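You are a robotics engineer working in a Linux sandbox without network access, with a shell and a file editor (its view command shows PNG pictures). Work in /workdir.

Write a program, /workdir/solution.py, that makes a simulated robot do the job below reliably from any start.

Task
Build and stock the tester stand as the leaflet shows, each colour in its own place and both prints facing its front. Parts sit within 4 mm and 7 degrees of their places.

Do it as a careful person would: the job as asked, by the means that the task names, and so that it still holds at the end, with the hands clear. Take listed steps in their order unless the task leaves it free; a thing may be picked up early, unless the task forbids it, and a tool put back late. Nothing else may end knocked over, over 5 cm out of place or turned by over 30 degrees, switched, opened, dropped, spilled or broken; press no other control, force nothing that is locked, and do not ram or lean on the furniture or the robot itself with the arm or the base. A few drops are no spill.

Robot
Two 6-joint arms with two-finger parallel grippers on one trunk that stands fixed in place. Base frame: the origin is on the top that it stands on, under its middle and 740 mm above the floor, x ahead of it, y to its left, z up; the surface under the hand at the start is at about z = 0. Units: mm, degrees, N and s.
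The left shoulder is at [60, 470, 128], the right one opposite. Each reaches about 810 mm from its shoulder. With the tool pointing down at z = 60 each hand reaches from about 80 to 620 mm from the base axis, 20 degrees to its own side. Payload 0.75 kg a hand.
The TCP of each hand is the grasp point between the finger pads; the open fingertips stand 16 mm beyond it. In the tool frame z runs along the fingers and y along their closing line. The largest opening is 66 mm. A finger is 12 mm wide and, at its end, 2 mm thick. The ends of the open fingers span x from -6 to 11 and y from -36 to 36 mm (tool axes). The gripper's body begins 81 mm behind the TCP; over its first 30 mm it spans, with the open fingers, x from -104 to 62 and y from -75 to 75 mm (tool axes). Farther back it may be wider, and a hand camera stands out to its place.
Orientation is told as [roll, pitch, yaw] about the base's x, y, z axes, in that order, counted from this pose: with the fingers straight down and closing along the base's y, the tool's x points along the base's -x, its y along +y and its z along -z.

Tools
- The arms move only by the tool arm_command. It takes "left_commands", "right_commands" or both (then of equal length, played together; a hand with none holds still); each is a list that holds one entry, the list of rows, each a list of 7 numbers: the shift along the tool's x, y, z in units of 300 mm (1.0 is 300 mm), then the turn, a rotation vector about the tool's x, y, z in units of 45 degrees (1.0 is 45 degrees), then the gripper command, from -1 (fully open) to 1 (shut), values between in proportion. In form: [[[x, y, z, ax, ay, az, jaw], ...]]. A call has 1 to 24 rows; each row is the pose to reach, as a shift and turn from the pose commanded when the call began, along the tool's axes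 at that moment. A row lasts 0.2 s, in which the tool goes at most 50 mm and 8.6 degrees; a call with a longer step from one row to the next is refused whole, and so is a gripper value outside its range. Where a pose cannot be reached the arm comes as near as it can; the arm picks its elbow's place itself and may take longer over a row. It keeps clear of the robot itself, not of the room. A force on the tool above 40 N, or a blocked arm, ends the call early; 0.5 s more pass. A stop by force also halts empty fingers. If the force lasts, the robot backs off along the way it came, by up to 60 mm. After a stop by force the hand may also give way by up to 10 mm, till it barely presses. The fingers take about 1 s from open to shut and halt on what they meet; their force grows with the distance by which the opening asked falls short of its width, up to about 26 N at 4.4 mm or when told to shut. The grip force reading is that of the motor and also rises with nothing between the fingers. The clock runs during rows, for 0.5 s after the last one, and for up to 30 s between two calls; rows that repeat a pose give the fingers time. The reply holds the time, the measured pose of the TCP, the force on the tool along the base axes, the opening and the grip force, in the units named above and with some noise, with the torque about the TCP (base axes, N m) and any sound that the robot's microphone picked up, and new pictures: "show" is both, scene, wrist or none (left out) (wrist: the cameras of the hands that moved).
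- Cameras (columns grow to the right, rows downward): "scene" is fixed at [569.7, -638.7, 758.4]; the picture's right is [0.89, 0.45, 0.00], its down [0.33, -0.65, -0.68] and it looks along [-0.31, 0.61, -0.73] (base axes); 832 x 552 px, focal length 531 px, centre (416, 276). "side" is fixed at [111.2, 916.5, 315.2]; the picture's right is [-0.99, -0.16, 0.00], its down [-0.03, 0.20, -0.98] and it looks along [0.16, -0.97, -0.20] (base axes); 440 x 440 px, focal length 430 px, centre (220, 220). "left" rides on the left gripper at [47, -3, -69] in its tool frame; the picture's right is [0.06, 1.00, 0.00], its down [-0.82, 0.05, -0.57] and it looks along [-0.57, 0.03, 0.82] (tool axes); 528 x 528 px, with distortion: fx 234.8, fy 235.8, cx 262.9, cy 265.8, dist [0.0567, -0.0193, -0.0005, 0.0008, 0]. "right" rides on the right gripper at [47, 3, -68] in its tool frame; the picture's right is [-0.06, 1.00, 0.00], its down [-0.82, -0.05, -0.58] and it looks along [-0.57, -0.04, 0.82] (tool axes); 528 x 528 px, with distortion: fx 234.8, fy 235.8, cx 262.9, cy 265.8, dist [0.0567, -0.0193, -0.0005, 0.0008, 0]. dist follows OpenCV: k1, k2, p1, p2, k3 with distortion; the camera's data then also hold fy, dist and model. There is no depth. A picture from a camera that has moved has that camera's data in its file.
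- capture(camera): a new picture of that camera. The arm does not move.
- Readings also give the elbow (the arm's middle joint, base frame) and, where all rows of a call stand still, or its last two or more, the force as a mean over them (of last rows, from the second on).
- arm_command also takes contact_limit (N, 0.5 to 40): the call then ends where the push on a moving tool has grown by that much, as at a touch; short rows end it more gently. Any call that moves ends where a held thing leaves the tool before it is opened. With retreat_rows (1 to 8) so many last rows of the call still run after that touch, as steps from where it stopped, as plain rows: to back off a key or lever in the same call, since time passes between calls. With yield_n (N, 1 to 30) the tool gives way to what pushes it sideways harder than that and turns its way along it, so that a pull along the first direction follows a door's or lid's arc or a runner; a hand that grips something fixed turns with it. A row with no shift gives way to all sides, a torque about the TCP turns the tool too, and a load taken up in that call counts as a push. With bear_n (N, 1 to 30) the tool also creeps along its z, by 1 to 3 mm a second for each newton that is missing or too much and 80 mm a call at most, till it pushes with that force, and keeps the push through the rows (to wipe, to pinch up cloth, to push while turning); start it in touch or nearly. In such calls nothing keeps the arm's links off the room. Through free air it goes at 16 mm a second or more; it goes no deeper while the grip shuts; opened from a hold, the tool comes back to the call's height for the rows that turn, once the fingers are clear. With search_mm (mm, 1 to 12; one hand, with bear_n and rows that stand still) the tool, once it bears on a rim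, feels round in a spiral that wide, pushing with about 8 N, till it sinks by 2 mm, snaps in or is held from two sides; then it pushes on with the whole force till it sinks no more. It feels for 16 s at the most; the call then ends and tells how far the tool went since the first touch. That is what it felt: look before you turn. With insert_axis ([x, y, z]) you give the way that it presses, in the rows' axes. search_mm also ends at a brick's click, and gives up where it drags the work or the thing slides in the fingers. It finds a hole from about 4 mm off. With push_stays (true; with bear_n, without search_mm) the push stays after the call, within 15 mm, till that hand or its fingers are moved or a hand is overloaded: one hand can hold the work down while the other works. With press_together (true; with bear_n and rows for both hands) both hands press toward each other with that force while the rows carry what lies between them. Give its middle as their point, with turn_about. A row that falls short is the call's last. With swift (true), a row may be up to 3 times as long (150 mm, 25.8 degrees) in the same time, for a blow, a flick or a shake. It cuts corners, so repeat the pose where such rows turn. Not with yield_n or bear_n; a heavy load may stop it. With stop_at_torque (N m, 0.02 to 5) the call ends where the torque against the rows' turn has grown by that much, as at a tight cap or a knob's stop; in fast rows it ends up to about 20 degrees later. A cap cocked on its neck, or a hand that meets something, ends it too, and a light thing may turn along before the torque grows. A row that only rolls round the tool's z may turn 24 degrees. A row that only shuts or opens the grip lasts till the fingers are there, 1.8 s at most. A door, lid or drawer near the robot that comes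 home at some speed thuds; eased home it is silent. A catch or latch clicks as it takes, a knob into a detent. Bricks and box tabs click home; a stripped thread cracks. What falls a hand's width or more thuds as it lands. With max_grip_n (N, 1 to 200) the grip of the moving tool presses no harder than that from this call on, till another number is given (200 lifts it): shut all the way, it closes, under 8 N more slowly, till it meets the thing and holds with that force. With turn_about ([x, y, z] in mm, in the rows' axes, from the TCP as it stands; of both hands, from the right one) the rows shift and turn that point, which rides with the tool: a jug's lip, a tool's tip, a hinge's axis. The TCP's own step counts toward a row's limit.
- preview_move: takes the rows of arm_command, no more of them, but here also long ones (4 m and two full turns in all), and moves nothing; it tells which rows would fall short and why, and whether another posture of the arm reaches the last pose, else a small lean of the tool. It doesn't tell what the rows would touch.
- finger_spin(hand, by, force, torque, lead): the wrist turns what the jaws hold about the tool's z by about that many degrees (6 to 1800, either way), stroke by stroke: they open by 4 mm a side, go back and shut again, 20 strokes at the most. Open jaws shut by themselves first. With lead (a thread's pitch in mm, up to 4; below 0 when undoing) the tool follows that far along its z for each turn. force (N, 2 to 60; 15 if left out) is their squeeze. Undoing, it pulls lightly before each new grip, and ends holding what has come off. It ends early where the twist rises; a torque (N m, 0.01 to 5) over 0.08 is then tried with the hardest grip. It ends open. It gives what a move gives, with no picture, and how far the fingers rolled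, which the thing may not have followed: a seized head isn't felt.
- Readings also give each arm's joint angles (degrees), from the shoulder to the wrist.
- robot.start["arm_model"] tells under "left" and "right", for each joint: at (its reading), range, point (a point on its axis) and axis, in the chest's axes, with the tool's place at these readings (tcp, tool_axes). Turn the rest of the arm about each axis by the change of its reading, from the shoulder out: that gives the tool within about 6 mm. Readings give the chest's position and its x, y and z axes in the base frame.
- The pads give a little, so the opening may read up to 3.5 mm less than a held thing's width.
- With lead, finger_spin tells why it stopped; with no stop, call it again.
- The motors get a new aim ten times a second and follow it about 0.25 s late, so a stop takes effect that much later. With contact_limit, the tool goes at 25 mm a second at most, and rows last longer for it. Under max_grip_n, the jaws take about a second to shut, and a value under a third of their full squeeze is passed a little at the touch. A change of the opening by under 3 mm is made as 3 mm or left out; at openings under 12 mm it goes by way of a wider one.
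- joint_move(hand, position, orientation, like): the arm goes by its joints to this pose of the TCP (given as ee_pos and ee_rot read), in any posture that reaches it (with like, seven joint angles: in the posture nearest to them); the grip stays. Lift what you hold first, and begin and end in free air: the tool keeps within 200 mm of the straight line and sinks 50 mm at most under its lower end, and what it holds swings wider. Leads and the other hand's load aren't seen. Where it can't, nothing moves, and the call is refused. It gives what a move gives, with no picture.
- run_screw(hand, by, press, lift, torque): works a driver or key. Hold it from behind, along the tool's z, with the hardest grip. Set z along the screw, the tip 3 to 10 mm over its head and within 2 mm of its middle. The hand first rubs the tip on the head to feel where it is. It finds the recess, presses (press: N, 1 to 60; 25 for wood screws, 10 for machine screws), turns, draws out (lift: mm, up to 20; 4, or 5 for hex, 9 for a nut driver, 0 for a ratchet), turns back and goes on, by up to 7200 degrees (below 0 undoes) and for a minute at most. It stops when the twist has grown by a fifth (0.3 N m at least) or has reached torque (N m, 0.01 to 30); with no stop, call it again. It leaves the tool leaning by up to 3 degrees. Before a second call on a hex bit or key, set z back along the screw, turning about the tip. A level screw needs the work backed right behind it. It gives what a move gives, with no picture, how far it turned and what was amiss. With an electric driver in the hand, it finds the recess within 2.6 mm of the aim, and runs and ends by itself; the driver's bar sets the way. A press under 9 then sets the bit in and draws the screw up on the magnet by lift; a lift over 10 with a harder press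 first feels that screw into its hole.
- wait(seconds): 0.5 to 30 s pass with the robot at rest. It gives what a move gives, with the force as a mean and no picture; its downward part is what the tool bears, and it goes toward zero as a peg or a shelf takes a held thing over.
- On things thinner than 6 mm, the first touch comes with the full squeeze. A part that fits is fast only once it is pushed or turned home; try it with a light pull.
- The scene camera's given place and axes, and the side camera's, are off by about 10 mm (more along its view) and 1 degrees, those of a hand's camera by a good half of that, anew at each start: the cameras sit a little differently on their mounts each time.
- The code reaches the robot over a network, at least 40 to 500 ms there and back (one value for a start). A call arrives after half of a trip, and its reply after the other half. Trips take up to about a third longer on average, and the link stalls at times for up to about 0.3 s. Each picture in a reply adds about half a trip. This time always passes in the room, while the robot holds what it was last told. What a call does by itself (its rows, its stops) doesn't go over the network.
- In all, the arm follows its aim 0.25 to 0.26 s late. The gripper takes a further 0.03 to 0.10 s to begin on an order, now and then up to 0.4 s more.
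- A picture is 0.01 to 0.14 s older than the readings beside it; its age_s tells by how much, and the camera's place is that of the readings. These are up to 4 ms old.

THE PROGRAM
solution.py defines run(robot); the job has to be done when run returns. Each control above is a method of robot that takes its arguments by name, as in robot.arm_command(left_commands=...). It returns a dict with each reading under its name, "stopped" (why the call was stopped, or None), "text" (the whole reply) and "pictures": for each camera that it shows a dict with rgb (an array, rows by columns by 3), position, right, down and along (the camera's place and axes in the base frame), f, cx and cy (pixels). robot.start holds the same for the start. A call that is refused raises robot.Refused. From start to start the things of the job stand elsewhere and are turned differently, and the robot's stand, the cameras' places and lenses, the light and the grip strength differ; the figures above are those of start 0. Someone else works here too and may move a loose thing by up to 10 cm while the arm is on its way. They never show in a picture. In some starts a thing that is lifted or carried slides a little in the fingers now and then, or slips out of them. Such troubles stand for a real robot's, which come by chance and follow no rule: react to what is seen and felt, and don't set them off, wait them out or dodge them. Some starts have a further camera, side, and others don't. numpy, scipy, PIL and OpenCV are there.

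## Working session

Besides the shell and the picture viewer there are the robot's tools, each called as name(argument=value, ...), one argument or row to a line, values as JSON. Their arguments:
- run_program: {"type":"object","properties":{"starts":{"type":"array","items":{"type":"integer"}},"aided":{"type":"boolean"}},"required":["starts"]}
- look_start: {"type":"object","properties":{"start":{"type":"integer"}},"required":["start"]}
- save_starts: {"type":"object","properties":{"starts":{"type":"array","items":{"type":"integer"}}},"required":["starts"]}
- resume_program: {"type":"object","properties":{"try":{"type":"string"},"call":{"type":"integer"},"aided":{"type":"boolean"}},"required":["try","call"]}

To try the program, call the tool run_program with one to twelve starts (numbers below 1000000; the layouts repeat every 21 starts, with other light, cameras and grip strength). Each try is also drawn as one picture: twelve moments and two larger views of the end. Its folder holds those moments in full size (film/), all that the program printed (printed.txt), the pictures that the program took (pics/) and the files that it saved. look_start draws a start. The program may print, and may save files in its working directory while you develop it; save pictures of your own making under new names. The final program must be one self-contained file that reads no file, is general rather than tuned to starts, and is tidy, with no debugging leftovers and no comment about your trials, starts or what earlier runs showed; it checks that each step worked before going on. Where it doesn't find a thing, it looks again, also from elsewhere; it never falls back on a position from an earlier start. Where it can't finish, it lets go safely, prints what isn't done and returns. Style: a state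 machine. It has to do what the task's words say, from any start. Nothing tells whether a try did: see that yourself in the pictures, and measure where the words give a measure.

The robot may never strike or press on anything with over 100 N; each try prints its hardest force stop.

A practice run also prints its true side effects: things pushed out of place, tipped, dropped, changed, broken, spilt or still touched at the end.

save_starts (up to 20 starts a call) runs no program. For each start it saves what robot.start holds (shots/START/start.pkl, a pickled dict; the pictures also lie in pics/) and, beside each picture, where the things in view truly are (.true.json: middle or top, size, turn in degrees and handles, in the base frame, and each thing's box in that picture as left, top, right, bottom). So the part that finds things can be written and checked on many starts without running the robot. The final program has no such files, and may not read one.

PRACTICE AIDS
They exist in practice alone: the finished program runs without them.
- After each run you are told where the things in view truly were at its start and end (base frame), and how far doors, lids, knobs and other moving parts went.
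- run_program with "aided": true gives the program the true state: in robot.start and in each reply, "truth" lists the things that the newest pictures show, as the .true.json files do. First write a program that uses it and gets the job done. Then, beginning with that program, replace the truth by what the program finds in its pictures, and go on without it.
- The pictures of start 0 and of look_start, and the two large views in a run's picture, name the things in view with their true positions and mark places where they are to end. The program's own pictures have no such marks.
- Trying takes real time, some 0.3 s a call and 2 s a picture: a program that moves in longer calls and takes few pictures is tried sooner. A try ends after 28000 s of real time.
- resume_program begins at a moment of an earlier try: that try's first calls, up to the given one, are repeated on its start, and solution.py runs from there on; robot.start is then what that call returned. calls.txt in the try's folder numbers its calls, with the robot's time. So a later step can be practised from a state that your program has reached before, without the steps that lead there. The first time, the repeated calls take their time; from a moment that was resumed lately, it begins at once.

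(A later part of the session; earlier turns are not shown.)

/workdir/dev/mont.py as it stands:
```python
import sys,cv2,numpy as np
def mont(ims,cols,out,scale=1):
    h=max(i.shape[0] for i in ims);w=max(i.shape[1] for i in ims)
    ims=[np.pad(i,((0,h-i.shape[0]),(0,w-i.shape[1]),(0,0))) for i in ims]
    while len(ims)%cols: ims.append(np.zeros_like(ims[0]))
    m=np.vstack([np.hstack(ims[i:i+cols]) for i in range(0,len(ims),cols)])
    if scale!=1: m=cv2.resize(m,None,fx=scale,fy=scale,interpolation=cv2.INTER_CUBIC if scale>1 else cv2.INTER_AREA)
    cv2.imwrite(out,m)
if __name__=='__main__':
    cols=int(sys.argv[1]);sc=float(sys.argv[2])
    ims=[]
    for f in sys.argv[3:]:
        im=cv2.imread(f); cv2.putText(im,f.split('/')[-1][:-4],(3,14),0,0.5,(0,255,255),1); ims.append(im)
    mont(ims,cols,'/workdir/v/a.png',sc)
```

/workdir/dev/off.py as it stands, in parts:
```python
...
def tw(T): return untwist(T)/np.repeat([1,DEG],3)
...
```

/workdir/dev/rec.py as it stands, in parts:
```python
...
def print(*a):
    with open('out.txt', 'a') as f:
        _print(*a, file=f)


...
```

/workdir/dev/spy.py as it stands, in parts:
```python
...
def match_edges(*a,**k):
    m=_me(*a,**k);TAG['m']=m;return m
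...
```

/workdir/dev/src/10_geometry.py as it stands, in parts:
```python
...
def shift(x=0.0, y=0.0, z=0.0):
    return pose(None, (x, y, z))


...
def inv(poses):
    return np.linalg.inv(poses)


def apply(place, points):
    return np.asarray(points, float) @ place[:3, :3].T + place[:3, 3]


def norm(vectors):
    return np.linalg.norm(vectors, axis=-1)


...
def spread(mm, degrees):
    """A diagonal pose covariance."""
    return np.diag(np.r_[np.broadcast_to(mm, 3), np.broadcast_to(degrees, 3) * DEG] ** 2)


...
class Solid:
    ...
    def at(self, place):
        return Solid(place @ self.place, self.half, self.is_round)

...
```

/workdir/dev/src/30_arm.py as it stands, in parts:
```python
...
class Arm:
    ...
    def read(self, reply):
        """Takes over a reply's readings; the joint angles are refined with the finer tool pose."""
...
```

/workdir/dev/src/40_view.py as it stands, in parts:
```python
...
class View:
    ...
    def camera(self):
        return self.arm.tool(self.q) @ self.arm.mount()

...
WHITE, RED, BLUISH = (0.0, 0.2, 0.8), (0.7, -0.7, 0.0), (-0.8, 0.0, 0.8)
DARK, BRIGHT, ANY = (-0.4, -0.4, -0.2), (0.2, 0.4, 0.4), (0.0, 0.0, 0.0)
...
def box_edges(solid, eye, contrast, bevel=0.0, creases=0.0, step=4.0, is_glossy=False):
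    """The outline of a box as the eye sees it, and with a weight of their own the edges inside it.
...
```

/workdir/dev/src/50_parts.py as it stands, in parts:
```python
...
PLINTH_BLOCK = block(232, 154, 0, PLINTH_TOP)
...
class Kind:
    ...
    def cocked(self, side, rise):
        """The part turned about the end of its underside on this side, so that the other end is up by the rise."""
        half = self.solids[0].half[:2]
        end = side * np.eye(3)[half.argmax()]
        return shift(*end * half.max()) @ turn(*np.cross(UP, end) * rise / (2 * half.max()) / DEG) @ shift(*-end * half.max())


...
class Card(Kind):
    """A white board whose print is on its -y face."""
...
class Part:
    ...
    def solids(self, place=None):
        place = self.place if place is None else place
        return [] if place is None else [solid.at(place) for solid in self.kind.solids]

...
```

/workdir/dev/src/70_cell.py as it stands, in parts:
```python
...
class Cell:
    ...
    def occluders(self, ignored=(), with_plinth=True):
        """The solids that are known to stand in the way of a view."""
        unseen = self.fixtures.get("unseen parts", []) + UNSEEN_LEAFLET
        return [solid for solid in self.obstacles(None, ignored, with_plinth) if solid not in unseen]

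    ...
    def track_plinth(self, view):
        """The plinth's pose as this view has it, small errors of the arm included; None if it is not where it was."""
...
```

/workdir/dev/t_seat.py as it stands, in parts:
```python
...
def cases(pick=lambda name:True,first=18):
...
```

```bash
cd /workdir && cat dev/t_seat.py && echo ------- && cat dev/off.py && echo ------ && cat dev/spy.py && echo ---- && cat dev/t_card.py && ls runs | tail -30
```

```text
exec(open('/workdir/dev/off.py').read())
import os
ENDZ={('024_start106','header card'):82,('024_start110','header card'):82}
GOOD=dict(panel=40,deck=65,lipstick=54,pot=30,card=74,strip=30)
def cases(pick=lambda name:True,first=18):
    for d in sorted(glob.glob('runs/0[1-9]*_start*')):
        if int(d[5:8])<first or not os.path.exists(d+'/notes.pkl'): continue
        try: log,arms,pl,notes=calibrated(d)
        except Exception as e: continue
        sock={}
        for i,n in enumerate(notes):
            if n['kind']!='seated': continue
            a=arms[n['arm']=='right'];o=log[n.get('view',n['at'])];name=n['name']
            if a.name not in o['pictures'] or not o['tag'].startswith('verify'): continue
            p=[m for m in notes[:i] if m['kind']=='plinth'][-1];s=inv(p['fit'])@n['guess']
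            members=[(part_of(k),v) for k,v in sock.items() if k!=name];sock[name]=s
            if not pick(name): continue
            tr=[t for t in o.get('truth',[]) if t['name'] in name]
            tr=min(tr,key=lambda t:norm(np.array(t['centre'][:2])-n['guess'][:2,3])) if tr else None
            good=GOOD[name.split()[-1]];z=tr['centre'][2] if tr else ENDZ.get((d[5:],name),good)
            c=Cell.__new__(Cell);c.fixtures={};c.plinth=levelled(p['fit']);c.parts=[];c.arms=arms
            for q,v in members: q.socket=q.seat=v;q.place=c.plinth@v;c.parts.append(q)
            part=part_of(name,c.plinth@s);part.seat=s;c.parts.append(part)
            yield dict(run=d[5:].replace('_start',':'),view=mkview(o,a),cell=c,part=part,socket=s,dz=z-good,old=tw(inv(n['guess'])@n['fit']),oldc=n['clarity'])
-------
import sys,pickle,glob,json,time,types
sys.path.insert(0,'/workdir/dev')
exec(''.join(open(f).read() for f in sorted(glob.glob('/workdir/dev/src/*.py'))))
from mont import mont
np.set_printoptions(suppress=True,linewidth=220,precision=2)
def load(d):
    log=pickle.load(open(d+'/log.pkl','rb'))
    fs={c:sorted(glob.glob(d+f'/pics/*_{c}.png')) for c in('left','right','scene','side')}
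    n={c:0 for c in fs}
    for o in log:
        for c,p in o.get('pictures',{}).items():
            p['file']=fs[c][n[c]];n[c]+=1
    return log
def mkarms(start): 
    r=types.SimpleNamespace(start=start);return [Arm(r,'left'),Arm(r,'right')]
def mkview(o,arm):
    p=dict(o['pictures'][arm.name])
    if 'rgb' not in p: p['rgb']=cv2.imread(p['file'])[:,:,::-1]
    arm.read(o);v=View(p,arm);v.file=p.get('file','');v.rgb=p['rgb'];return v
def draw(v,items=(),scale=1,gain=1.0,mask=False):
    im=cv2.convertScaleAbs(np.ascontiguousarray(v.rgb[:,:,::-1]),alpha=gain)
    if mask: im[cv2.morphologyEx(v.usable,cv2.MORPH_GRADIENT,np.ones((2,2),'u1'))>0]=(255,255,0)
    im=cv2.resize(im,None,fx=scale,fy=scale,interpolation=cv2.INTER_CUBIC)
    for model,place,*rest in items:
        cam=rest[0] if rest else v.camera
        e=model(apply(inv(place),cam[:3,3]))
        for u in v.project(apply(inv(cam)@place,e[:,:3])):
            u=((u+.5)*scale-.5).round().astype(int)
            if 0<=u[0]<im.shape[1] and 0<=u[1]<im.shape[0]: im[u[1]:u[1]+1+(scale>1),u[0]:u[0]+1+(scale>1)]=(0,255,0)
    cv2.putText(im,getattr(v,'file','')[-13:-4],(3,14),0,0.5,(0,255,255),1)
    return im
def tw(T): return untwist(T)/np.repeat([1,DEG],3)
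def mounted(start):
    arms=mkarms(start)
    for a in arms: a.rough_mount=find_mount(mkview(start,a))
    return arms
def truth(o,name): return [t for t in o['truth'] if t['name']==name]
class EndOfLog(Exception): pass
class Replay:
    Refused=RuntimeError
    def __init__(s,d,quiet=False): s.log=load(d);s.i=0;s.start=s._get(0);s.quiet=quiet
    def _get(s,i):
        o=dict(s.log[i]);o['pictures']={c:dict(p,rgb=cv2.imread(p['file'])[:,:,::-1]) for c,p in o['pictures'].items()};return o
    def __getattr__(s,name):
        def call(**kw):
            s.i+=1
            if s.i>=len(s.log): raise EndOfLog()
            if s.log[s.i]['call']!=name or s.log[s.i]['args'].get('show')!=kw.get('show'): raise EndOfLog('diverged at %d'%s.i)
            return s._get(s.i)
        return call
def calibrated(d):
    log=load(d);notes=pickle.load(open(d+'/notes.pkl','rb'));arms=mkarms(log[0]);n=[n for n in notes if n['kind']=='cal'][-1]
    for a,c,m in zip(arms,n['cals'],n['mounts']): a.calibration=np.r_[c,np.zeros(21-len(c))];a.rough_mount=m
    return log,arms,n['plinth'],notes
def tagged(log,arms,*tags): return [mkview(o,a) for o in log if o['tag'] in tags for a in arms if a.name in o['pictures']]
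def rectify(v,plane,xr,yr,s=5,cam=None,tick=10,gamma=1):
    cam=v.camera if cam is None else cam
    x,y=np.meshgrid(np.arange(xr[0],xr[1],1/s),np.arange(yr[1],yr[0],-1/s))
    u=v.project(apply(inv(cam)@plane,np.stack([x,y,0*x],-1))).astype('f4')
    im=cv2.remap(np.ascontiguousarray(v.rgb[:,:,::-1]),u,None,cv2.INTER_CUBIC);im=(255*(im/255.)**gamma).astype('u1')
    for a in range(-300,300,tick):
        if xr[0]<a<xr[1]:
            c=int(round((a-xr[0])*s));im[::6,c]=(0,255,0);cv2.putText(im,str(a),(c+1,10),0,.35,(0,255,255))
        if yr[0]<a<yr[1]:
            r=int(round((yr[1]-a)*s));im[r,::6]=(0,255,0);cv2.putText(im,str(a),(1,r-1),0,.35,(0,255,255))
    return im
XZ=turn(x=90);YZ=turn(z=90)@turn(x=90)

def kind_of(name):
    return PANEL if 'panel' in name else DECK if 'deck' in name else LIPSTICK if 'lipstick' in name else POT if 'pot' in name else HEADER if 'header' in name else STRIP
def part_of(name,place=None): return Part(name,kind_of(name),place,name.split()[0])
def noted(d,*kinds):
    log,arms,pl,notes=calibrated(d);T=[n['T'] for n in notes if n['kind']=='T']
    for n in notes:
        if n['kind'] in kinds:
            a=arms[n['arm']=='right'];n['T']=T and T[0];n['run']=d
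            yield n,(lambda a=a,n=n:mkview(log[n['at']],a)),a
def tplace(t): return planar(t['centre'][0],t['centre'][1],t['yaw'],t['foot_top_z'][0])
exec(open('/workdir/dev/truthy.py').read())
def surveyed(d,tags=('survey','leaflet','cal')):
    log,arms,pl,notes=calibrated(d)
    things=[t for o in log if o['tag'] in ('survey','leaflet','cal','start',None) for t in o.get('truth',[])]
    T=pl@inv(tplace([t for t in things if t['name']=='tester plinth'][0]))
    c=types.SimpleNamespace(plinth=pl);from_truth(c,things,T)
    c.T=T;c.leaflet=[t for t in things if t['name']=='leaflet'][:1];c.arms=arms
    return tagged(log,arms,*tags),c
def cell_of(d,index=0):
    log,arms,pl,notes=calibrated(d);c=Cell(types.SimpleNamespace(start=log[0]));c.arms=arms;c.plinth=pl
    m=[n for n in notes if n['kind']=='map'][index];c.parts=kit(list(LIPSTICK_TINTS),list(POT_TINTS))
    for p in c.parts: p.place=m['places'][p.name]
    first=[n for n in notes if n['kind']=='map'][0]['places']
    del c.fixtures['unseen parts']
    v=[mkview(o,a) for o in log if o['tag']=='read_leaflet' for a in arms if a.name in o['pictures']][-1]
    c.fixtures['leaflet']=[s.at(levelled(find_leaflet(v).place)) for s in LEAFLET_SOLIDS]
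    c.fixtures['rest']=[s.at(first['lipstick deck']) for s in REST_SOLIDS]
    c.fixtures['rack']=[RACK_BLOCK.at(first['first side panel']@inv(RACK_PLACES['first side panel']))]
    for a in arms: a.read(log[m['at']])
    return c,log,notes
def aims_of(log,a):
    """commanded joint aims after each call"""
    T=None;out={}
    for i,o in enumerate(log):
        k=o['args']
        if o['call']=='joint_move' and k['hand']==a.name:
            T=pose(Rotation.from_euler('xyz',k['orientation'],degrees=True).as_matrix()@TOOL_DOWN,k['position'])
        elif a.name+'_commands' in k:
            T=T@twist(np.array(k[a.name+'_commands'][0][-1][:6])*np.repeat([300,45*DEG],3))
            if o['stopped']: a.read(o);T=a.chain.forward(a.q)
        else: continue
        out[i]=a.chain.inverse(T)
    return out
------


# ---- dev only: logging by wrapping
def tw(T): return untwist(T)/np.repeat([1,DEG],3)
def _wrap_state(name):
    f=getattr(Job,name)
    def g(self):
        TAG['tag']=name+(' '+self.part.name if self.part else '');TAG['job']=self;n=len(LOG);t0=time.process_time()
        try: r=f(self)
        finally:
            if time.process_time()-t0>8: print('  cpu',name,round(time.process_time()-t0))
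        c=self.cell
        if name=='calibrate': note('cal',cals=[a.calibration for a in c.arms],mounts=[a.rough_mount for a in c.arms],plinth=c.plinth)
        if name in('survey','search'): note('map',places={p.name:p.place for p in c.parts},plinth=c.plinth);print(name,'call',len(LOG),[(p.name[:3],*p.place[:2,3].round().astype(int).tolist()) for p in (c.parts if name=='survey' else []) if p.place is not None])
        if name=='choose' and self.transfer:
            t=self.transfer;print('==',self.part.name,t.arm.name,'cost',round(t.cost,1),'tilt',round(np.arctan2(-t.grip[2,0],-t.grip[2,2])/DEG),apply(t.grip,PINCH).round(),'seat' if t.socket is not None and norm(t.socket[:3,3]-self.part.seat[:3,3])<5 else 'RELAY','call',len(LOG))
        if name=='grasp': print(' grasp gap',self.transfer.arm.gap,tw(inv(self.transfer.grip@shift(*PINCH))@self.transfer.arm.grip@shift(*PINCH))[[0,2,4]])
        if name=='align' and r is State.INSERT:
            a=self.transfer.arm;print(' hover',len(LOG)-n,'calls',tw(inv(self.mouth)@a.held_place()),'mouth',tw(inv(self.goal)@self.mouth)[:2])
        return r
    setattr(Job,name,g)
for _s in State:
    if _s is not State.END: _wrap_state(_s.name.lower())
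_sp=Job.sight_part
def sp(self,*a):
    b=self.part.place;TAG['m']=None
    try: return _sp(self,*a)
    finally:
        m=TAG['m']
        if m is not None:
            note('pre',name=self.part.name,guess=b,fit=m.place,grip=self.transfer.grip,arm=self.transfer.arm.name,clarity=m.clarity)
            print(' pre',tw(inv(b)@m.place)[[0,1,2,5]],'%.2f'%m.clarity,m.count)
Job.sight_part=sp
_me=match_edges
def match_edges(*a,**k):
    m=_me(*a,**k);TAG['m']=m;return m
_fh=find_in_hand
def find_in_hand(view,arm,slides,pivots=(0,)):
    m=_fh(view,arm,slides,pivots);print(' hand',tw(arm.grip@m.place),'%.2f'%m.clarity,m.count,'gap',arm.gap)
    note('over',name=arm.held.name,grip=arm.grip,fit=m.place,arm=arm.name,clarity=m.clarity);return m
_tp=Cell.track_plinth
def tp(self,view):
    b=self.plinth;r=_tp(self,view);m=TAG['m'];print(' plinth',tw(inv(b)@m.place),'%.2f'%m.clarity,m.count)
    note('plinth',view=view.at,guess=b,fit=m.place,arm=view.arm.name,clarity=m.clarity,count=m.count);return r
Cell.track_plinth=tp
_fs=find_seated
def find_seated(view,part,place,occ):
    m=_fs(view,part,place,occ);print(' seated',tw(inv(place)@m.place),'%.2f'%m.clarity,m.count)
    note('seated',view=view.at,name=part.name,guess=place,fit=m.place,arm=view.arm.name,clarity=m.clarity,count=m.count);return m
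_sink=sink
def sink(arm,goal,mouth):
    out=[];pl=arm.play
    def play(*a,**k):
        try: pl(*a,**k)
        finally: e=tw(inv(goal)@arm.held_place());out.append('%.1f(%.1f,%.1f)'%(e[2],e[0],e[1]))
    arm.play=play
    try: return _sink(arm,goal,mouth)
    finally: del arm.play;print(' sink',*out);note('sink',name=arm.held.name,arm=arm.name,goal=goal,mouth=mouth,grip=arm.grip,n=len(out))
_mg=measured_grip
def measured_grip(view,arm):
    g=_mg(view,arm);print(' measured',tw(arm.grip@inv(g)),'gap',arm.gap)
    note('measured',name=arm.held.name,grip=arm.grip,fit=inv(g),arm=arm.name);return g
_fl=find_lost
def find_lost(views,part,*a):
    p=_fl(views,part,*a)
    print(' lost',len(views),None if p is None else (part.solids(p)[0].place[:3,3].round(1),p[2,:3]),[(t['centre'],t['tilt']) for o in LOG[-1:] for t in o.get('truth',[]) if t['name'] in part.name])
    return p
def DBG(part,f,cl,m,ov): print('    ?',part.solids(f)[0].place[:3,3].round(),f[2,:3],'cl %.2f merit %.2f'%(cl,m),ov)
_vi=View.__init__
def vi(self,*a): _vi(self,*a);self.at=len(LOG)-1
View.__init__=vi
----
exec(open('/workdir/dev/off.py').read())
import os
def cases(name):
    out=[]
    for d in sorted(glob.glob('runs/0[12]*_start*')):
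        if int(d[5:8])<18 or not os.path.exists(d+'/notes.pkl'): continue
        try: log,arms,pl,notes=calibrated(d)
        except Exception as e: continue
        for i,n in enumerate(notes):
            if n['kind']=='seated' and n['name']==name:
                a=arms[n['arm']=='right'];o=log[n.get('view',n['at'])]
                if a.name not in o['pictures'] or ('view' not in n and not o['tag'].startswith('verify')): continue
                tr=[t for t in o.get('truth',[]) if t['name']==name]
                p=[m for m in notes[:i] if m['kind']=='plinth'][-1]
                out.append(dict(run=d,at=n['at'],tag=o['tag'],view=mkview(o,a),guess=n['guess'],old=n['fit'],oldc=n['clarity'],z=tr[0]['centre'][2] if tr else None,plinth=p['fit']))
    return out
if __name__=='__main__':
    for name in('header card','front strip'):
        cs=cases(name);print(name,len(cs))
        print([(c['run'][5:].replace('_start',':'),c['z'],round(c['oldc'],2)) for c in cs])
020_start32
020_start33
020_start36
020_start37
020_start38
020_start41
021_start43
021_start44
021_start45
021_start46
022_start43
022_start44
022_start45
022_start46
023_start43
023_start44
023_start45
023_start46
024_start100
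024_start101
024_start102
024_start103
024_start104
024_start105
024_start106
024_start107
024_start108
024_start109
024_start110
024_start111
```

```bash
cd /workdir && cat dev/src/10_geometry.py | sed -n 1,164p | grep -n "^def \|^class \|    def " && sed -n 1,102p dev/src/60_find.py | grep -n -A22 "def find_in_hand" && grep -n -A8 "^def spread\|^def leeway\|^def moved" dev/src/*.py && grep -n -B1 -A32 "^def find_lost" dev/src/67_fallen.py && ls dev/*.py
```

```text
16:class Setback(Exception):
22:def pose(rotation=None, position=(0, 0, 0)):
30:def shift(x=0.0, y=0.0, z=0.0):
34:def turn(x=0.0, y=0.0, z=0.0):
39:def twist(vector):
43:def untwist(poses):
47:def planar(x, y, yaw=0.0, z=0.0):
51:def yaw_of(place):
55:def levelled(place, z=0.0):
59:def inv(poses):
63:def apply(place, points):
67:def norm(vectors):
71:def cross_matrix(v):
75:def adjoint(place):
82:def spread(mm, degrees):
87:def moved(covariance, place):
91:def axis_turns(axis, angles):
101:def ground_grid(x_range, y_range, z, cell):
106:class Solid:
109:    def __init__(self, place, half, is_round=False):
112:    def at(self, place):
115:    def local(self, points):
118:    def distance(self, points):
126:    def hides(self, eye, points, grow=0.0):
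139:    def surface(self, step):
149:def in_sight(eye, points, occluders):
162:def block(width, depth, bottom, top, x=0.0, y=0.0, is_round=False):
56:def find_in_hand(view, arm, slides, pivots=(0,)):
57-    """How the held part sits in the hand; it may have slid down by these lengths and pivoted between the pads."""
58-    part, mount = arm.held, arm.mount()
59-    best, merit = None, -np.inf
60-    for slide, pivot in itertools.product(slides, pivots):
61-        grip = shift(z=slide) @ arm.grip @ shift(*PINCH) @ turn(y=pivot) @ shift(*-PINCH)
62-        covariance = (moved(spread((0.7, 0.15, 0.7), (0.5, 0.5 if len(pivots) == 1 else 2, 0.4)), grip @ shift(*PINCH))
63-                      + moved(spread(0.15, 0.1), grip @ mount) + spread((0, 0, 1), 0))
64-        match = match_edges(view, mount, part.edges, inv(grip), covariance, (4, 3, 2))
65-        if match.clarity - 0.004 * (abs(slide) + abs(pivot)) > merit:
66-            best, merit = match, match.clarity - 0.004 * (abs(slide) + abs(pivot))
67-    return best
68-
69-
70-def calibrate(arms, sightings, plinth):
71-    """Finds the arms' joint errors, their cameras' mounts and the plinth's place from views of the plinth.
72-
73-    A sighting is a view, the plinth's pose in its camera's frame and the covariance of that pose.
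74-    Returns the plinth's place and how badly each sighting fits, in standard deviations.
75-    """
76-    size = len(Arm.CALIBRATION_SPREAD)
77-    groups = []
78-    for index, arm in enumerate(arms):
dev/src/10_geometry.py:82:def spread(mm, degrees):
dev/src/10_geometry.py-83-    """A diagonal pose covariance."""
dev/src/10_geometry.py-84-    return np.diag(np.r_[np.broadcast_to(mm, 3), np.broadcast_to(degrees, 3) * DEG] ** 2)
dev/src/10_geometry.py-85-
dev/src/10_geometry.py-86-
dev/src/10_geometry.py:87:def moved(covariance, place):
dev/src/10_geometry.py-88-    return adjoint(place) @ covariance @ adjoint(place).T
dev/src/10_geometry.py-89-
dev/src/10_geometry.py-90-
dev/src/10_geometry.py-91-def axis_turns(axis, angles):
dev/src/10_geometry.py-92-    i, j = (axis + 1) % 3, (axis + 2) % 3
dev/src/10_geometry.py-93-    result = np.zeros(np.shape(angles) + (3, 3))
dev/src/10_geometry.py-94-    result[..., axis, axis] = 1
dev/src/10_geometry.py-95-    result[..., i, i] = result[..., j, j] = np.cos(angles)
--
dev/src/60_find.py:27:def leeway(camera, place, mm, degrees, slack):
dev/src/60_find.py-28-    """The covariance of a thing that stands on the table, seen by a camera whose own pose is a little off."""
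dev/src/60_find.py-29-    level = moved(spread((mm, mm, 0.01), (0.01, 0.01, degrees)), pose(place[:3, :3].T))
dev/src/60_find.py-30-    return level + moved(spread(*slack), inv(place) @ camera)
dev/src/60_find.py-31-
dev/src/60_find.py-32-
dev/src/60_find.py-33-def find_plinth(view, occluders=()):
dev/src/60_find.py-34-    """Searches the whole view for the plinth, though the hand may be tilted well off its reading."""
dev/src/60_find.py-35-    grid = ground_grid((20, 560), (-280, 320), PLINTH_TOP, 4)
161-
162:def find_lost(views, part, stations, occluders, area):
163-    """Looks for a part at the stations where it may stand in a slot, then standing on the table, then lying anyhow."""
164-    place = clearest(fit_standing(views, part.edges, [station], 1.5, 1, occluders, (4, 3, 2)) for station in stations)
165-    if place is None and part.kind in (POT, LIPSTICK):
166-        place = (find_pot if part.kind is POT else find_lipstick)(views, part, occluders, area)
167-    return find_lying(views, part, occluders, area) if place is None else place
dev/cal1.py
dev/cal2.py
dev/cal3.py
dev/drop.py
dev/ed.py
dev/ef.py
dev/exp1.py
dev/exp10.py
dev/exp2.py
dev/exp3.py
dev/exp4.py
dev/exp5.py
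dev/exp6.py
dev/exp7.py
dev/exp8.py
dev/exp9.py
dev/exp_head.py
dev/keep_018.py
dev/kin.py
dev/ld.py
dev/mont.py
dev/off.py
dev/plot.py
dev/rec.py
dev/spy.py
dev/t_a.py
dev/t_cal.py
dev/t_cal2.py
dev/t_cal3.py
dev/t_cal4.py
dev/t_card.py
dev/t_deck.py
dev/t_det.py
dev/t_fall.py
dev/t_fing.py
dev/t_hand.py
dev/t_miss.py
dev/t_plan.py
dev/t_plan2.py
dev/t_res.py
dev/t_seat.py
dev/t_slip.py
dev/t_x.py
dev/truthy.py
```

```bash
cd /workdir && cat > dev/t_seat2.py <<'EOF'
exec(open('/workdir/dev/t_seat.py').read())
def card_edges(self, eye, colour):
    edges = box_edges(self.solids[0], eye, BRIGHT if eye[1] < 25 else ANY, creases=1.0, step=7.0)
    is_crease = ~box_edges(self.solids[0], eye, BRIGHT, creases=1.0, step=7.0)[:, 9:12].any(1)
    if abs(eye[1]) < 25:
        edges[(abs(edges[:, 4]) > 0.5) & (edges[:, 2] > 1), 9:13] = (-0.3, 0.2, 0.7, 8.0)
    on_print = (edges[:, 1] < 0) & (abs(edges[:, 4]) < 0.5) & (eye[1] < -2)
    edges[on_print, 6:9] = (self.solids[0].place[:3, 3] - edges[on_print, :3]) * [1, 0, 1] * (1 - abs(edges[on_print, 3:6]))
    edges[on_print, 6:9] /= norm(edges[on_print, 6:9])[:, None]
    edges[on_print, 9:12] = RED
    return edges[on_print | ~is_crease]
Card.edges=card_edges
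def hyps(view,part,place,occ):
    kind=part.kind
    def fit(guess,mm,deg,reaches=(5,3,2,2)): return match_edges(view,view.camera,part.edges,guess,spread(mm,deg),reaches,occ)
    right=fit(place,*(((0.8,0.5,0.8),(1.5,0.4,0.3)) if isinstance(kind,Card) else (0.8,1.5)))
    wrong=[]
    if isinstance(kind,Card):
        for side in(-1,1):
            for over in (2,7,13):
                wrong.append(fit(place@shift(x=-side*over)@kind.cocked(side,kind.depth),(3,0.5,1),(1.5,1,0.3)))
            wrong.append(fit(place@shift(side*5,0,kind.depth),(4,1,1),(1.5,1,0.5)))
    return right,wrong
if __name__=='__main__':
  for c in cases(lambda n:'card' in n or 'strip' in n):
    v,cell,part=c['view'],c['cell'],c['part']
    pl=cell.track_plinth(v)
    if pl is None: print(c['run'],'no plinth');continue
    place=pl@c['socket'];occ=cell.occluders((part,),with_plinth=False)+[PLINTH_BLOCK.at(pl@shift(z=-3))]
    eye=apply(inv(part.solids(place)[0].place),v.camera[:3,3])
    r,w=hyps(v,part,place,occ);b=max(w,key=lambda m:m.clarity)
    print(c['run'],part.name[:6],'dz',round(c['dz']),'eye_y %.2f'%(eye[1]/norm(eye)),'right %.2f'%r.clarity,r.count,tw(inv(place)@r.place).round(1),'wrong %.2f'%b.clarity,tw(inv(place)@b.place).round(1)[[0,2,4]])
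EOF
python dev/t_seat2.py
```

```text
018:3 header dz 0 eye_y -0.01 right 0.44 64 [ 0.   0.   0.2 -1.2  0.1 -0. ] wrong 0.52 [ 8.9 15.  -0.7]
018:3 front  dz 0 eye_y -0.02 right 0.59 63 [ 0.6 -0.1  0.4  0.2 -0.1  0.1] wrong 0.80 [-3.4  4.4  1.4]
018:6 header dz 0 eye_y 0.00 right 0.80 44 [ 0.1 -0.2  0.3  0.4 -0.   0. ] wrong 0.74 [-12.6   8.4   4.6]
018:6 front  dz 0 eye_y 0.02 right 0.84 54 [ 0.3  0.  -1.  -0.2  0.4  0.3] wrong 0.82 [-0.8  3.5  3.8]
019:10 header dz 0 eye_y -0.00 right 0.51 58 [ 0.3 -0.9  0.5 -0.9  0.   1. ] wrong 0.62 [-10.3   8.5   5.2]
019:10 front  dz 0 eye_y -0.01 right 0.69 63 [ 0.3 -0.   0.3 -0.4 -0.1  0.1] wrong 0.78 [-0.8  4.8  3.1]
019:10 front  dz 0 eye_y -0.68 right 0.84 63 [ 0.8  0.  -0.1  0.4  0.1  0.1] wrong 0.80 [ 0.9  1.3 -0.1]
019:14 header dz 0 eye_y -0.38 right 0.79 70 [ 0.1  0.2  0.1  0.1 -0.3 -0.1] wrong 0.63 [-0.3  6.8  1.6]
019:14 front  dz 0 eye_y -0.68 right 0.80 63 [-0.4  0.1  0.2  0.7 -0.1 -0.1] wrong 0.77 [-0.7  1.7  0. ]
019:16 header dz 8 eye_y -0.37 right 0.19 52 [-0.2  0.1 -0.2  0.2 -0.   0.1] wrong 0.67 [-9.9  8.5  5.6]
019:16 header dz 8 eye_y -0.79 right 0.19 54 [-0.2 -0.   0.6 -0.3  0.   0. ] wrong 0.64 [-10.7   7.8   5.7]
019:16 header dz 8 eye_y 0.42 right 0.30 45 [-0.4 -0.2 -0.1  0.6 -0.2 -0.1] wrong 0.82 [-11.5   8.4   5.6]
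019:18 header dz 0 eye_y -0.69 right 0.64 64 [ 0.1  0.2 -0.6 -1.5  0.2 -0.2] wrong 0.28 [-0.8  7.   4.1]
019:18 front  dz 0 eye_y -0.39 right 0.85 63 [ 0.7 -0.   0.2  0.1  0.1  0.2] wrong 0.78 [ 1.   2.7 -1.1]
019:18 front  dz 0 eye_y -0.30 right 0.86 51 [ 0.2  0.  -0.3  0.   0.1 -0.2] wrong 0.84 [ 3.9  3.5 -0.8]
019:19 header dz 0 eye_y -0.03 right 0.44 63 [ 0.2  0.2 -0.1  0.2  0.2 -0.1] wrong 0.45 [-2.6  8.1  5. ]
019:19 front  dz 0 eye_y -0.42 right 0.79 63 [-0.1  0.1  0.4  0.4  0.  -0.1] wrong 0.75 [-0.   2.9  0.9]
019:19 front  dz 0 eye_y -0.00 right 0.48 41 [-0.   0.1  0.  -0.6  0.  -0.1] wrong 0.46 [-6.9  5.   3.4]
019:19 front  dz 0 eye_y -0.25 right 0.82 62 [-0.1  0.2 -0.1 -0.  -0.1  0.2] wrong 0.75 [-1.7  4.2  1.3]
019:23 header dz 0 eye_y -0.03 right 0.21 43 [ 0.4 -0.1  0.4 -0.2  0.3  0.6] wrong 0.32 [-5.8 14.8 -1.8]
019:23 front  dz 0 eye_y -0.45 right 0.82 63 [0.7 0.  0.3 0.1 0.1 0.2] wrong 0.77 [ 0.7  2.7 -0.6]
019:23 front  dz 0 eye_y -0.50 right 0.83 62 [ 0.2  0.1  0.7  0.6  0.2 -0.1] wrong 0.79 [-0.2  2.9  0.6]
019:23 front  dz 0 eye_y -0.03 right 0.62 46 [-0.  -0.  -0.1  0.1 -0.  -0. ] wrong 0.61 [ 6.9  4.8 -3.4]
019:9 header dz 8 eye_y -0.16 right 0.33 39 [-0.  -0.  -0.1  0.7 -0.3  0.5] wrong 0.16 [ 3.   8.3 -5.7]
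019:9 header dz 8 eye_y 0.55 right 0.26 46 [ 0.5 -0.1 -0.   1.9  0.1  0. ] wrong 0.81 [ 9.4  6.6 -5.7]
019:9 front  dz 0 eye_y -0.17 right 0.75 35 [ 0.   0.1 -0.1 -0.5  0.4 -0.9] wrong 0.75 [-12.9   4.7   4.2]
020:21 header dz 0 eye_y -0.75 right 0.69 77 [ 1.   0.1 -0.2 -0.2  0.3  0.1] wrong 0.27 [ 0.9 15.7  0.5]
020:21 front  dz 0 eye_y -0.74 right 0.79 62 [ 0.   0.2  0.4  1.   0.1 -0. ] wrong 0.30 [ 1.   3.1 -2.2]
020:26 header dz 0 eye_y -0.53 right 0.75 91 [0.6 0.1 0.  0.3 0.3 0.1] wrong 0.37 [-1.6 16.   1.8]
020:26 front  dz 0 eye_y -0.52 right 0.86 62 [ 0.9  0.1  0.1  0.3  0.  -0. ] wrong 0.85 [ 1.3  1.9 -0.1]
020:26 front  dz 0 eye_y 0.68 right 0.88 30 [ 0.6  0.4 -1.6 -2.1 -0.  -0.1] wrong 0.47 [ 2.8  3.2 -3.7]
020:30 header dz 0 eye_y 0.76 right 0.83 64 [ 0.4 -0.1  0.3  2.1 -0.  -0. ] wrong 0.56 [ 0.5 15.2 -0.1]
020:30 front  dz 0 eye_y -0.21 right 0.73 54 [-0.1 -0.1  0.   0.4  0.  -0. ] wrong 0.72 [ 5.4  4.4 -1.9]
020:32 header dz 0 eye_y -0.34 right 0.74 98 [0.2 0.  0.2 2.2 0.2 0.1] wrong 0.31 [ 0.3 16.5  1.2]
020:32 front  dz 0 eye_y -0.12 right 0.60 49 [-0.1 -0.2 -0.2  0.4  0.  -0.1] wrong 0.73 [-3.9  4.1  3. ]
020:32 front  dz 0 eye_y 0.71 right 0.83 32 [ 0.4  0.2 -1.  -1.   0.4  0.2] wrong 0.76 [-0.2  2.5  0.8]
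020:33 header dz 0 eye_y 0.76 right 0.82 64 [ 0.4 -0.  -0.1  0.4 -0.   0. ] wrong 0.58 [ 0.4 15.5 -0.1]
020:33 front  dz 0 eye_y 0.58 right 0.83 32 [-0.9  0.   0.1  0.3 -0.1  0.1] wrong 0.75 [-0.8  2.4  0.4]
020:36 header dz 0 eye_y 0.78 right 0.76 62 [-0.4 -0.1 -1.8  0.  -0.  -0.1] wrong 0.60 [-0.5 15.5 -0. ]
020:36 front  dz 0 eye_y 0.60 right 0.87 34 [ 0.5 -0.1  0.2  0.2  0.3  0.2] wrong 0.68 [ 9.1  3.3 -0.1]
020:37 header dz 0 eye_y -0.51 right 0.69 94 [-0.3  0.2 -0.  -0.7 -0.1  0.2] wrong 0.60 [-1.9  7.6  0.6]
020:37 front  dz 0 eye_y -0.49 right 0.79 62 [ 0.9  0.4  0.5  0.4 -0.2  0.2] wrong 0.75 [ 1.7  4.  -1. ]
020:37 front  dz 0 eye_y -0.26 right 0.79 62 [-0.   0.2 -0.6 -0.2 -0.1  0.1] wrong 0.73 [-1.9  4.2  1.5]
020:38 header dz 0 eye_y -0.54 right 0.79 91 [ 0.3 -0.  -0.2  2.4  0.   0.2] wrong 0.31 [ 1.6 16.3 -0.7]
020:38 front  dz 0 eye_y -0.53 right 0.88 62 [ 0.9  0.1 -0.1  0.1  0.   0.1] wrong 0.81 [ 1.7  3.9 -0.8]
020:38 front  dz 0 eye_y -0.25 right 0.83 61 [ 0.8 -0.1 -0.5  0.1  0.   0.1] wrong 0.79 [-0.9  3.8  1.8]
024:100 header dz 0 eye_y -0.51 right 0.63 91 [ 0.5  0.1 -0.1  0.5  0.1  0.2] wrong 0.27 [-7.6  7.2  3.9]
024:100 front  dz 0 eye_y -0.51 right 0.81 55 [0.6 0.3 0.1 0.7 0.1 0. ] wrong 0.81 [ 1.4  3.5 -0.5]
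024:100 front  dz 0 eye_y -0.26 right 0.79 62 [ 0.4  0.1  0.   0.4  0.  -0. ] wrong 0.78 [-1.2  4.2  1.8]
024:101 header dz 0 eye_y -0.54 right 0.75 91 [ 0.2  0.1 -0.2  0.3  0.   0.2] wrong 0.36 [ 6.9  6.7 -3.1]
024:101 front  dz 0 eye_y -0.69 right 0.84 63 [ 0.6  0.1 -0.1  0.2 -0.   0.2] wrong 0.79 [ 0.7  1.6 -0.3]
024:102 header dz 0 eye_y -0.60 right 0.82 80 [-0.2  0.1 -0.6 -0.1 -0.1  0. ] wrong 0.38 [-10.4   7.5   4.5]
024:102 front  dz 0 eye_y -0.68 right 0.86 63 [0.5 0.1 0.1 0.1 0.  0.1] wrong 0.80 [ 0.6  1.6 -0.2]
024:104 header dz 0 eye_y -0.50 right 0.74 92 [-0.4  0.1 -0.   0.   0.1  0.1] wrong 0.65 [-2.5  6.8  0.9]
024:104 front  dz 0 eye_y -0.60 right 0.83 62 [ 0.6  0.6 -0.3 -0.2  0.1 -0.1] wrong 0.67 [12.1  3.3 -0.2]
024:104 front  dz 0 eye_y -0.34 right 0.86 61 [-0.2  0.2  0.5 -0.2  0.1 -0.2] wrong 0.81 [-0.7  2.7 -0.3]
024:104 front  dz 0 eye_y -0.12 right 0.71 51 [ 0.6 -0.1  0.4 -0.2 -0.1 -0.1] wrong 0.78 [ 2.7  4.8 -2.9]
024:104 front  dz 0 eye_y -0.59 right 0.84 62 [ 0.6  0.5 -0.3 -0.2  0.1 -0. ] wrong 0.71 [-11.4   3.7   0.4]
024:104 front  dz 0 eye_y -0.34 right 0.87 60 [-0.2  0.2  0.4 -0.2  0.2 -0.1] wrong 0.81 [-0.9  2.8 -0.2]
024:104 front  dz 0 eye_y -0.13 right 0.77 51 [ 0.3 -0.1  0.1 -0.1 -0.  -0.1] wrong 0.78 [ 3.5  4.2 -2.6]
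024:105 header dz 0 eye_y -0.58 right 0.57 80 [ 0.3  0.2 -0.  -1.7  0.1  0.1] wrong 0.51 [-0.4  7.8  1.2]
024:105 front  dz 0 eye_y -0.75 right 0.68 62 [ 0.2  0.2  0.6  1.8  0.1 -0. ] wrong 0.27 [10.3  3.  -2. ]
024:106 header dz 8 eye_y 0.75 right 0.26 64 [ 0.6 -0.1  0.3  1.7  0.5  0. ] wrong 0.80 [14.4  7.  -5.9]
024:106 header dz 8 eye_y -0.42 right 0.17 94 [ 0.4 -0.   0.1  0.6  0.1  0.1] wrong 0.65 [11.5  9.2 -5.5]
024:106 front  dz 0 eye_y 0.60 right 0.87 34 [ 0.3 -0.1  0.3  0.3  0.3  0.2] wrong 0.79 [-0.1  2.7 -0.1]
024:107 header dz 0 eye_y -0.66 right 0.62 87 [-0.1  0.2 -0.4 -0.2 -0.3 -0.2] wrong 0.26 [-6.1  7.1  4.5]
024:107 front  dz 0 eye_y -0.60 right 0.85 62 [-0.7  0.4 -0.4 -0.2 -0.1  0. ] wrong 0.32 [-4.7  6.3  2.7]
024:107 front  dz 0 eye_y -0.44 right 0.84 63 [ 0.6  0.2  0.4 -0.3 -0.1  0.5] wrong 0.81 [ 1.   3.3 -1.4]
024:108 header dz 0 eye_y -0.59 right 0.67 88 [-1.   0.1 -0.2  1.5 -0.1  0. ] wrong 0.36 [-1.4 17.2  0.3]
024:108 front  dz 0 eye_y -0.26 right 0.83 60 [ 0.6 -0.2  0.1  0.5  0.1  0.2] wrong 0.75 [ 1.5  3.4 -1.7]
024:109 header dz 0 eye_y -0.63 right 0.62 88 [-0.6  0.2  0.1  0.3 -0.  -0.4] wrong 0.25 [ 7.8  6.3 -4. ]
024:109 front  dz 0 eye_y -0.62 right 0.75 63 [-0.1 -0.1  0.   2.5  0.1 -0.1] wrong 0.31 [-0.8  3.1  2.5]
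024:110 header dz 8 eye_y -0.53 right 0.20 91 [ 0.2 -0.   0.2 -0.4 -0.1 -0. ] wrong 0.71 [11.1  8.2 -5.6]
024:110 header dz 8 eye_y 0.00 right 0.63 85 [-0.   0.   0.1 -0.2 -0.   0.1] wrong 0.88 [11.5  8.  -5.5]
024:111 header dz 0 eye_y -0.52 right 0.71 91 [0.3 0.1 0.5 0.8 0.1 0.2] wrong 0.36 [-7.4  7.4  5.2]
024:111 front  dz 0 eye_y -0.50 right 0.85 62 [ 0.8  0.1  0.2  0.8 -0.1  0.1] wrong 0.81 [ 1.2  2.2 -0.4]
024:111 front  dz 0 eye_y 0.53 right 0.87 34 [ 0.7 -0.1  0.1  0.4  0.1  0. ] wrong 0.79 [ 1.8  3.8 -0.5]
```

```bash
cd /workdir && for d in runs/024_start*; do echo $d; grep -A12 "== header\|== front" $d/out.txt | grep "==\|hand\|hover\|sink" | cut -c1-210; done | head -120; grep -n "PINCH =\|^def attitudes" -A6 dev/src/45_room.py | head -40
```

```text
runs/024_start100
== header card left cost 0.1 tilt 10 [  0.   0. 115.] seat call 405
 hand [ 0.87  0.69 -0.72  0.19 -0.38  0.19] 0.63 51 gap 3.0
 hover 15 calls [-0.81  0.57 21.25  0.47 -0.43 -0.1 ] mouth [-4.32  0.  ]
 sink 13.8(-6.8,-0.4) 15.2(2.4,-0.4) 7.6(2.9,-0.3) 0.8(2.2,-0.0) 0.6(3.5,0.7)
== front strip left cost 1.4 tilt 0 [34.  0. 22.] seat call 443
 hand [ 0.33 -0.07 -0.24 -0.27 -0.27  0.28] 0.47 32 gap 2.7
 hover 6 calls [ 2.76  0.84 17.94  0.38 -1.12  0.03] mouth [4.43 0.  ]
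 sink 10.3(3.5,-0.1) 9.7(-1.3,-0.5) 5.8(-1.7,-0.5) 0.6(-0.3,-0.1) -0.2(-0.2,-0.1)
runs/024_start101
== header card left cost 0.1 tilt 10 [  0.   0. 115.] seat call 411
 hand [ 1.53  0.66 -1.33  0.33 -0.64  0.04] 0.71 49 gap 2.9
 hover 6 calls [-0.95  0.68 21.04  0.33 -0.45  0.1 ] mouth [-4.32  0.  ]
 sink 17.6(-4.1,0.6) 13.1(0.2,0.7) 6.6(0.5,0.2) 0.7(1.3,1.4) 0.4(1.5,1.3)
== front strip left cost 1.4 tilt 0 [34.  0. 22.] seat call 439
 hand [ 0.68 -0.26 -0.76 -0.12 -0.45  0.05] 0.64 37 gap 2.9
 hover 8 calls [ 2.85  1.16 17.23  0.56 -0.98  0.04] mouth [4.43 0.  ]
 sink 9.2(4.7,0.3) 9.1(-0.6,-0.1) 5.4(-0.6,0.2) -0.2(-0.2,0.3) -0.2(0.5,0.7)
runs/024_start102
== header card left cost 0.1 tilt 0 [  0.   0. 115.] seat call 433
 hand [ 0.2   0.03 -0.24  0.01 -0.09  0.02] 0.90 41 gap 3.0
 hover 7 calls [ 0.09  1.48 20.49  0.47 -0.59 -0.01] mouth [-4.32  0.  ]
 sink 14.2(-4.1,0.2) 16.1(1.5,0.6) 8.0(1.6,0.6) 0.3(0.6,0.0) 0.3(1.5,1.2)
== front strip left cost 1.4 tilt 0 [34.  0. 22.] seat call 461
 hand [ 1.01 -0.17 -2.    0.09 -0.51  0.07] 0.62 36 gap 3.0
 hover 10 calls [ 2.7   0.79 18.48  0.35 -1.03 -0.19] mouth [4.43 0.  ]
 sink 9.5(3.8,0.1) 9.8(0.3,-0.3) 7.8(0.1,-0.1) 3.2(0.1,0.4) 0.1(0.6,0.3) 0.1(1.0,0.5)
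runs/024_start103
runs/024_start104
== header card left cost 0.9 tilt 20 [  0.   0. 115.] seat call 492
 hand [ 0.38  0.43 -0.63  0.17 -0.2  -0.07] 0.70 51 gap 3.0
 hover 6 calls [-0.18  1.03 20.51  0.39 -0.48  0.14] mouth [-4.32  0.  ]
 sink 14.1(-4.2,0.3) 15.5(4.3,0.8) 7.1(3.0,0.1) 1.4(3.3,0.0) 1.6(3.4,0.3)
== front strip left cost 1.4 tilt 0 [-34.   0.  22.] seat call 520
 hand [ 0.37 -0.31 -0.86 -0.52 -0.45  0.01] 0.56 60 gap 2.8
 hover 5 calls [ 0.89  0.35 15.15  0.37 -0.88  0.08] mouth [-4.43  0.  ]
 sink 10.1(-3.9,-0.7) 8.3(1.0,0.3) 2.9(1.1,0.3) -0.3(1.2,0.3) -0.3(1.3,0.2)
== front strip left cost 1.4 tilt 10 [34.  0. 22.] seat call 548
 hover 9 calls [ 2.    0.92 18.14  0.38 -1.06  0.09] mouth [4.43 0.  ]
 sink 6.6(3.1,-0.2) 7.9(-3.5,0.2) 7.8(-1.7,2.3) 7.5(-0.2,2.2) 7.3(0.6,2.5) 1.4(-1.1,0.0) -1.6(1.0,-0.1) -1.8(1.1,0.0)
runs/024_start105
== header card left cost 0.1 tilt 0 [  0.   0. 115.] seat call 486
 hand [-0.53 -0.04 -3.96 -0.01  0.21  0.16] 0.56 34 gap 2.9
 hover 6 calls [-3.17  0.84 22.5   0.72  0.64  0.2 ] mouth [-4.32  0.  ]
 sink 15.9(-5.6,-0.4) 15.6(-2.6,-1.5) 10.6(-2.3,-1.1) 3.6(-2.2,-0.6) 2.3(-1.9,1.2) 2.6(-2.3,1.7) 2.4(-3.2,2.6) 2.4(-3.2,3.7) 2.2(-4.4,3.0)
== front strip left cost 1.4 tilt 0 [34.  0. 22.] seat call 516
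 hand [ 0.05 -0.22 -0.78  0.01 -0.07  0.31] 0.63 26 gap 2.8
 hover 8 calls [-0.54  0.85 15.61  0.33  0.75 -0.3 ] mouth [4.43 0.  ]
 sink 10.6(4.9,-0.1) 9.0(-1.0,0.8) 3.9(-0.8,0.4) 0.7(-0.6,0.8) 0.7(-0.9,0.8)
runs/024_start106
== header card left cost 0.1 tilt 0 [  0.   0. 115.] seat call 396
 hand [ 0.87 -0.18 -5.   -0.2  -0.34  0.19] 0.64 32 gap 3.0
 hover 10 calls [ 0.07 -0.99 22.47 -0.59 -0.65 -0.05] mouth [-4.32 -0.  ]
 sink 19.6(-5.7,-2.3) 18.5(1.8,-3.5) 16.7(7.5,-0.1) 16.7(7.7,0.4) 13.7(2.3,-1.6) 12.3(2.4,-3.0) 8.2(2.1,-3.8) 8.1(3.2,-4.6) 8.5(4.0,-4.7) 8.2(3.7,-6.6) 8.0(4.5,-5.1) 7.9(4.6,-7.1)
 hand [ 3.67 -0.03 -5.91  0.05 -1.69  0.04] 0.67 31 gap 3.0
== front strip left cost 1.4 tilt 0 [-34.   0.  22.] seat call 452
 hand [-0.08 -0.13 -0.26  0.01 -0.01 -0.12] 0.61 25 gap 2.9
 hover 8 calls [ 0.57 -0.69 16.61 -0.57 -0.57 -0.06] mouth [-4.43 -0.  ]
 sink 12.9(-3.3,-0.6) 9.2(0.0,-2.1) 4.7(0.3,-2.0) 1.8(0.7,-2.0) 1.8(0.7,-2.0)
runs/024_start107
== header card left cost 0.1 tilt 0 [  0.   0. 115.] seat call 398
 hand [ 0.24  0.21 -0.75 -0.02 -0.1   0.23] 0.68 68 gap 2.9
 hover 9 calls [-0.32  0.54 22.83  0.51 -0.76 -0.2 ] mouth [-4.32 -0.  ]
 sink 13.9(-6.0,-0.8) 13.7(0.9,-0.4) 6.6(1.1,-0.4) -0.2(0.9,0.1) -0.6(1.6,1.2)
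== front strip left cost 1.4 tilt 0 [34.  0. 22.] seat call 427
 hand [ 0.48 -0.21 -1.05 -0.43 -0.36 -0.01] 0.64 39 gap 2.9
 hover 12 calls [ 3.17  0.85 18.8   0.43 -1.25 -0.25] mouth [4.43 0.  ]
 sink 11.1(5.3,0.2) 10.1(0.1,-0.3) 6.3(-0.5,-0.0) 0.2(-0.0,0.3) -0.7(0.7,0.3)
runs/024_start108
== header card left cost 0.1 tilt 0 [  0.   0. 115.] seat call 411
 hand [-1.21 -0.24  3.87 -0.18  0.53 -0.17] 0.32 34 gap 2.9
 hover 7 calls [ 0.44  0.04 20.28 -0.43 -0.79 -0.  ] mouth [-4.32 -0.  ]
 sink 14.3(-5.9,1.5) 15.2(1.3,0.9) 6.6(1.3,1.2) -0.2(0.3,0.1) -0.5(1.6,-0.4)
== front strip left cost 1.5 tilt 10 [-34.   0.  22.] seat call 440
 hand [-0.46  0.16 -1.38  0.06 -0.98  0.22] 0.57 52 gap 2.7
 hover 14 calls [-1.19 -1.78 18.36 -0.55  0.06 -0.22] mouth [-4.43 -0.  ]
 sink 10.2(-6.0,0.1) 10.6(2.4,-0.7) 5.7(2.9,-0.3) 1.2(2.6,-0.8) 1.2(2.8,-0.9)
runs/024_start109
== header card left cost 1.5 tilt 10 [ 34.   0. 115.] seat call 415
 hand [0.29 0.42 0.68 0.08 0.1  0.06] 0.81 69 gap 3.0
 hover 5 calls [-0.19 -0.4  21.34  0.08  0.66  0.14] mouth [4.32 0.  ]
 sink 15.3(5.6,0.6) 13.1(-1.1,-1.2) 7.2(-1.2,-0.4) 2.0(-2.0,-0.4) 2.1(-2.7,-0.5)
== front strip left cost 1.4 tilt 0 [34.  0. 22.] seat call 444
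 hand [-0.41  0.16  0.12 -0.23  0.55  0.08] 0.72 44 gap 3.0
 hover 9 calls [-1.31 -0.66 16.5  -0.43  0.96  0.11] mouth [ 4.43 -0.  ]
 sink 10.5(3.9,1.2) 10.4(-0.8,-1.6) 6.8(-1.1,-0.5) 2.9(-0.6,-0.3) 1.3(-0.4,-0.3) 1.3(-0.3,-0.4)
runs/024_start110
== header card left cost 2.2 tilt 20 [-34.   0. 115.] seat call 425
 hand [0.43 0.15 0.12 0.02 0.11 0.32] 0.83 72 gap 2.9
 hover 15 calls [-0.32  1.19 22.35  0.4  -0.57 -0.03] mouth [-4.32  0.  ]
 sink 16.8(-4.6,3.3) 16.2(3.1,3.0) 9.4(3.6,0.0) 6.4(1.9,1.0) 6.3(2.9,2.9) 6.3(5.2,2.1) 6.1(5.1,2.0) 6.4(6.6,0.8) 6.4(7.0,2.7)
 hand [ 9.22 -0.54  3.36 -0.26 -4.44  0.18] 0.78 77 gap 2.9
== header card right cost 0.1 tilt 0 [  0.   0. 115.] seat call 521
runs/024_start111
== header card left cost 2.1 tilt 30 [  0.   0. 115.] seat call 436
 hand [-0.32 -0.17 -3.51 -0.05  0.13  0.03] 0.89 40 gap 2.9
 hover 14 calls [-0.28  0.45 21.7   0.35 -0.55 -0.  ] mouth [-4.32  0.  ]
 sink 15.8(-4.8,-0.1) 13.6(0.2,0.5) 4.7(0.9,-0.5) 2.6(2.1,0.7) 2.4(2.7,1.5) 2.3(2.6,2.0) 2.4(3.7,3.6) 2.3(3.8,2.5) 2.4(5.3,1.8)
== front strip left cost 1.4 tilt 0 [-34.   0.  22.] seat call 475
 hand [-0.31  0.21  0.38  0.35  0.12  0.24] 0.69 50 gap 2.9
 hand [-0.71 -1.14 -4.38 -1.36  0.37  0.19] 0.64 51 gap 2.9
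 hover 7 calls [ 0.84  0.48 18.08  0.27 -0.76 -0.12] mouth [-4.43  0.  ]
 sink 10.7(-3.9,0.5) 9.4(1.8,0.1) 3.6(1.8,-0.4) -0.7(1.0,0.6) -3.9(1.1,0.0) -4.1(0.7,0.1)
9:PINCH = np.array([3.7, 0.0, 12.0])
10-
11-
12-def with_room(points, room):
13-    return np.column_stack([points, np.broadcast_to(room, len(points))])
14-
15-
--
95:def attitudes(yaws, tilts, leans=(0,)):
96-    """Tool orientations: turned about the vertical, tilted about the closing line, leant across it."""
97-    return np.array([turn(z=yaw) @ pose(TOOL_DOWN) @ turn(y=tilt) @ turn(x=lean)
98-                     for yaw in yaws for tilt in tilts for lean in leans])
99-
100-
101-def viewpoints(arm, target, distances, orientations):
```

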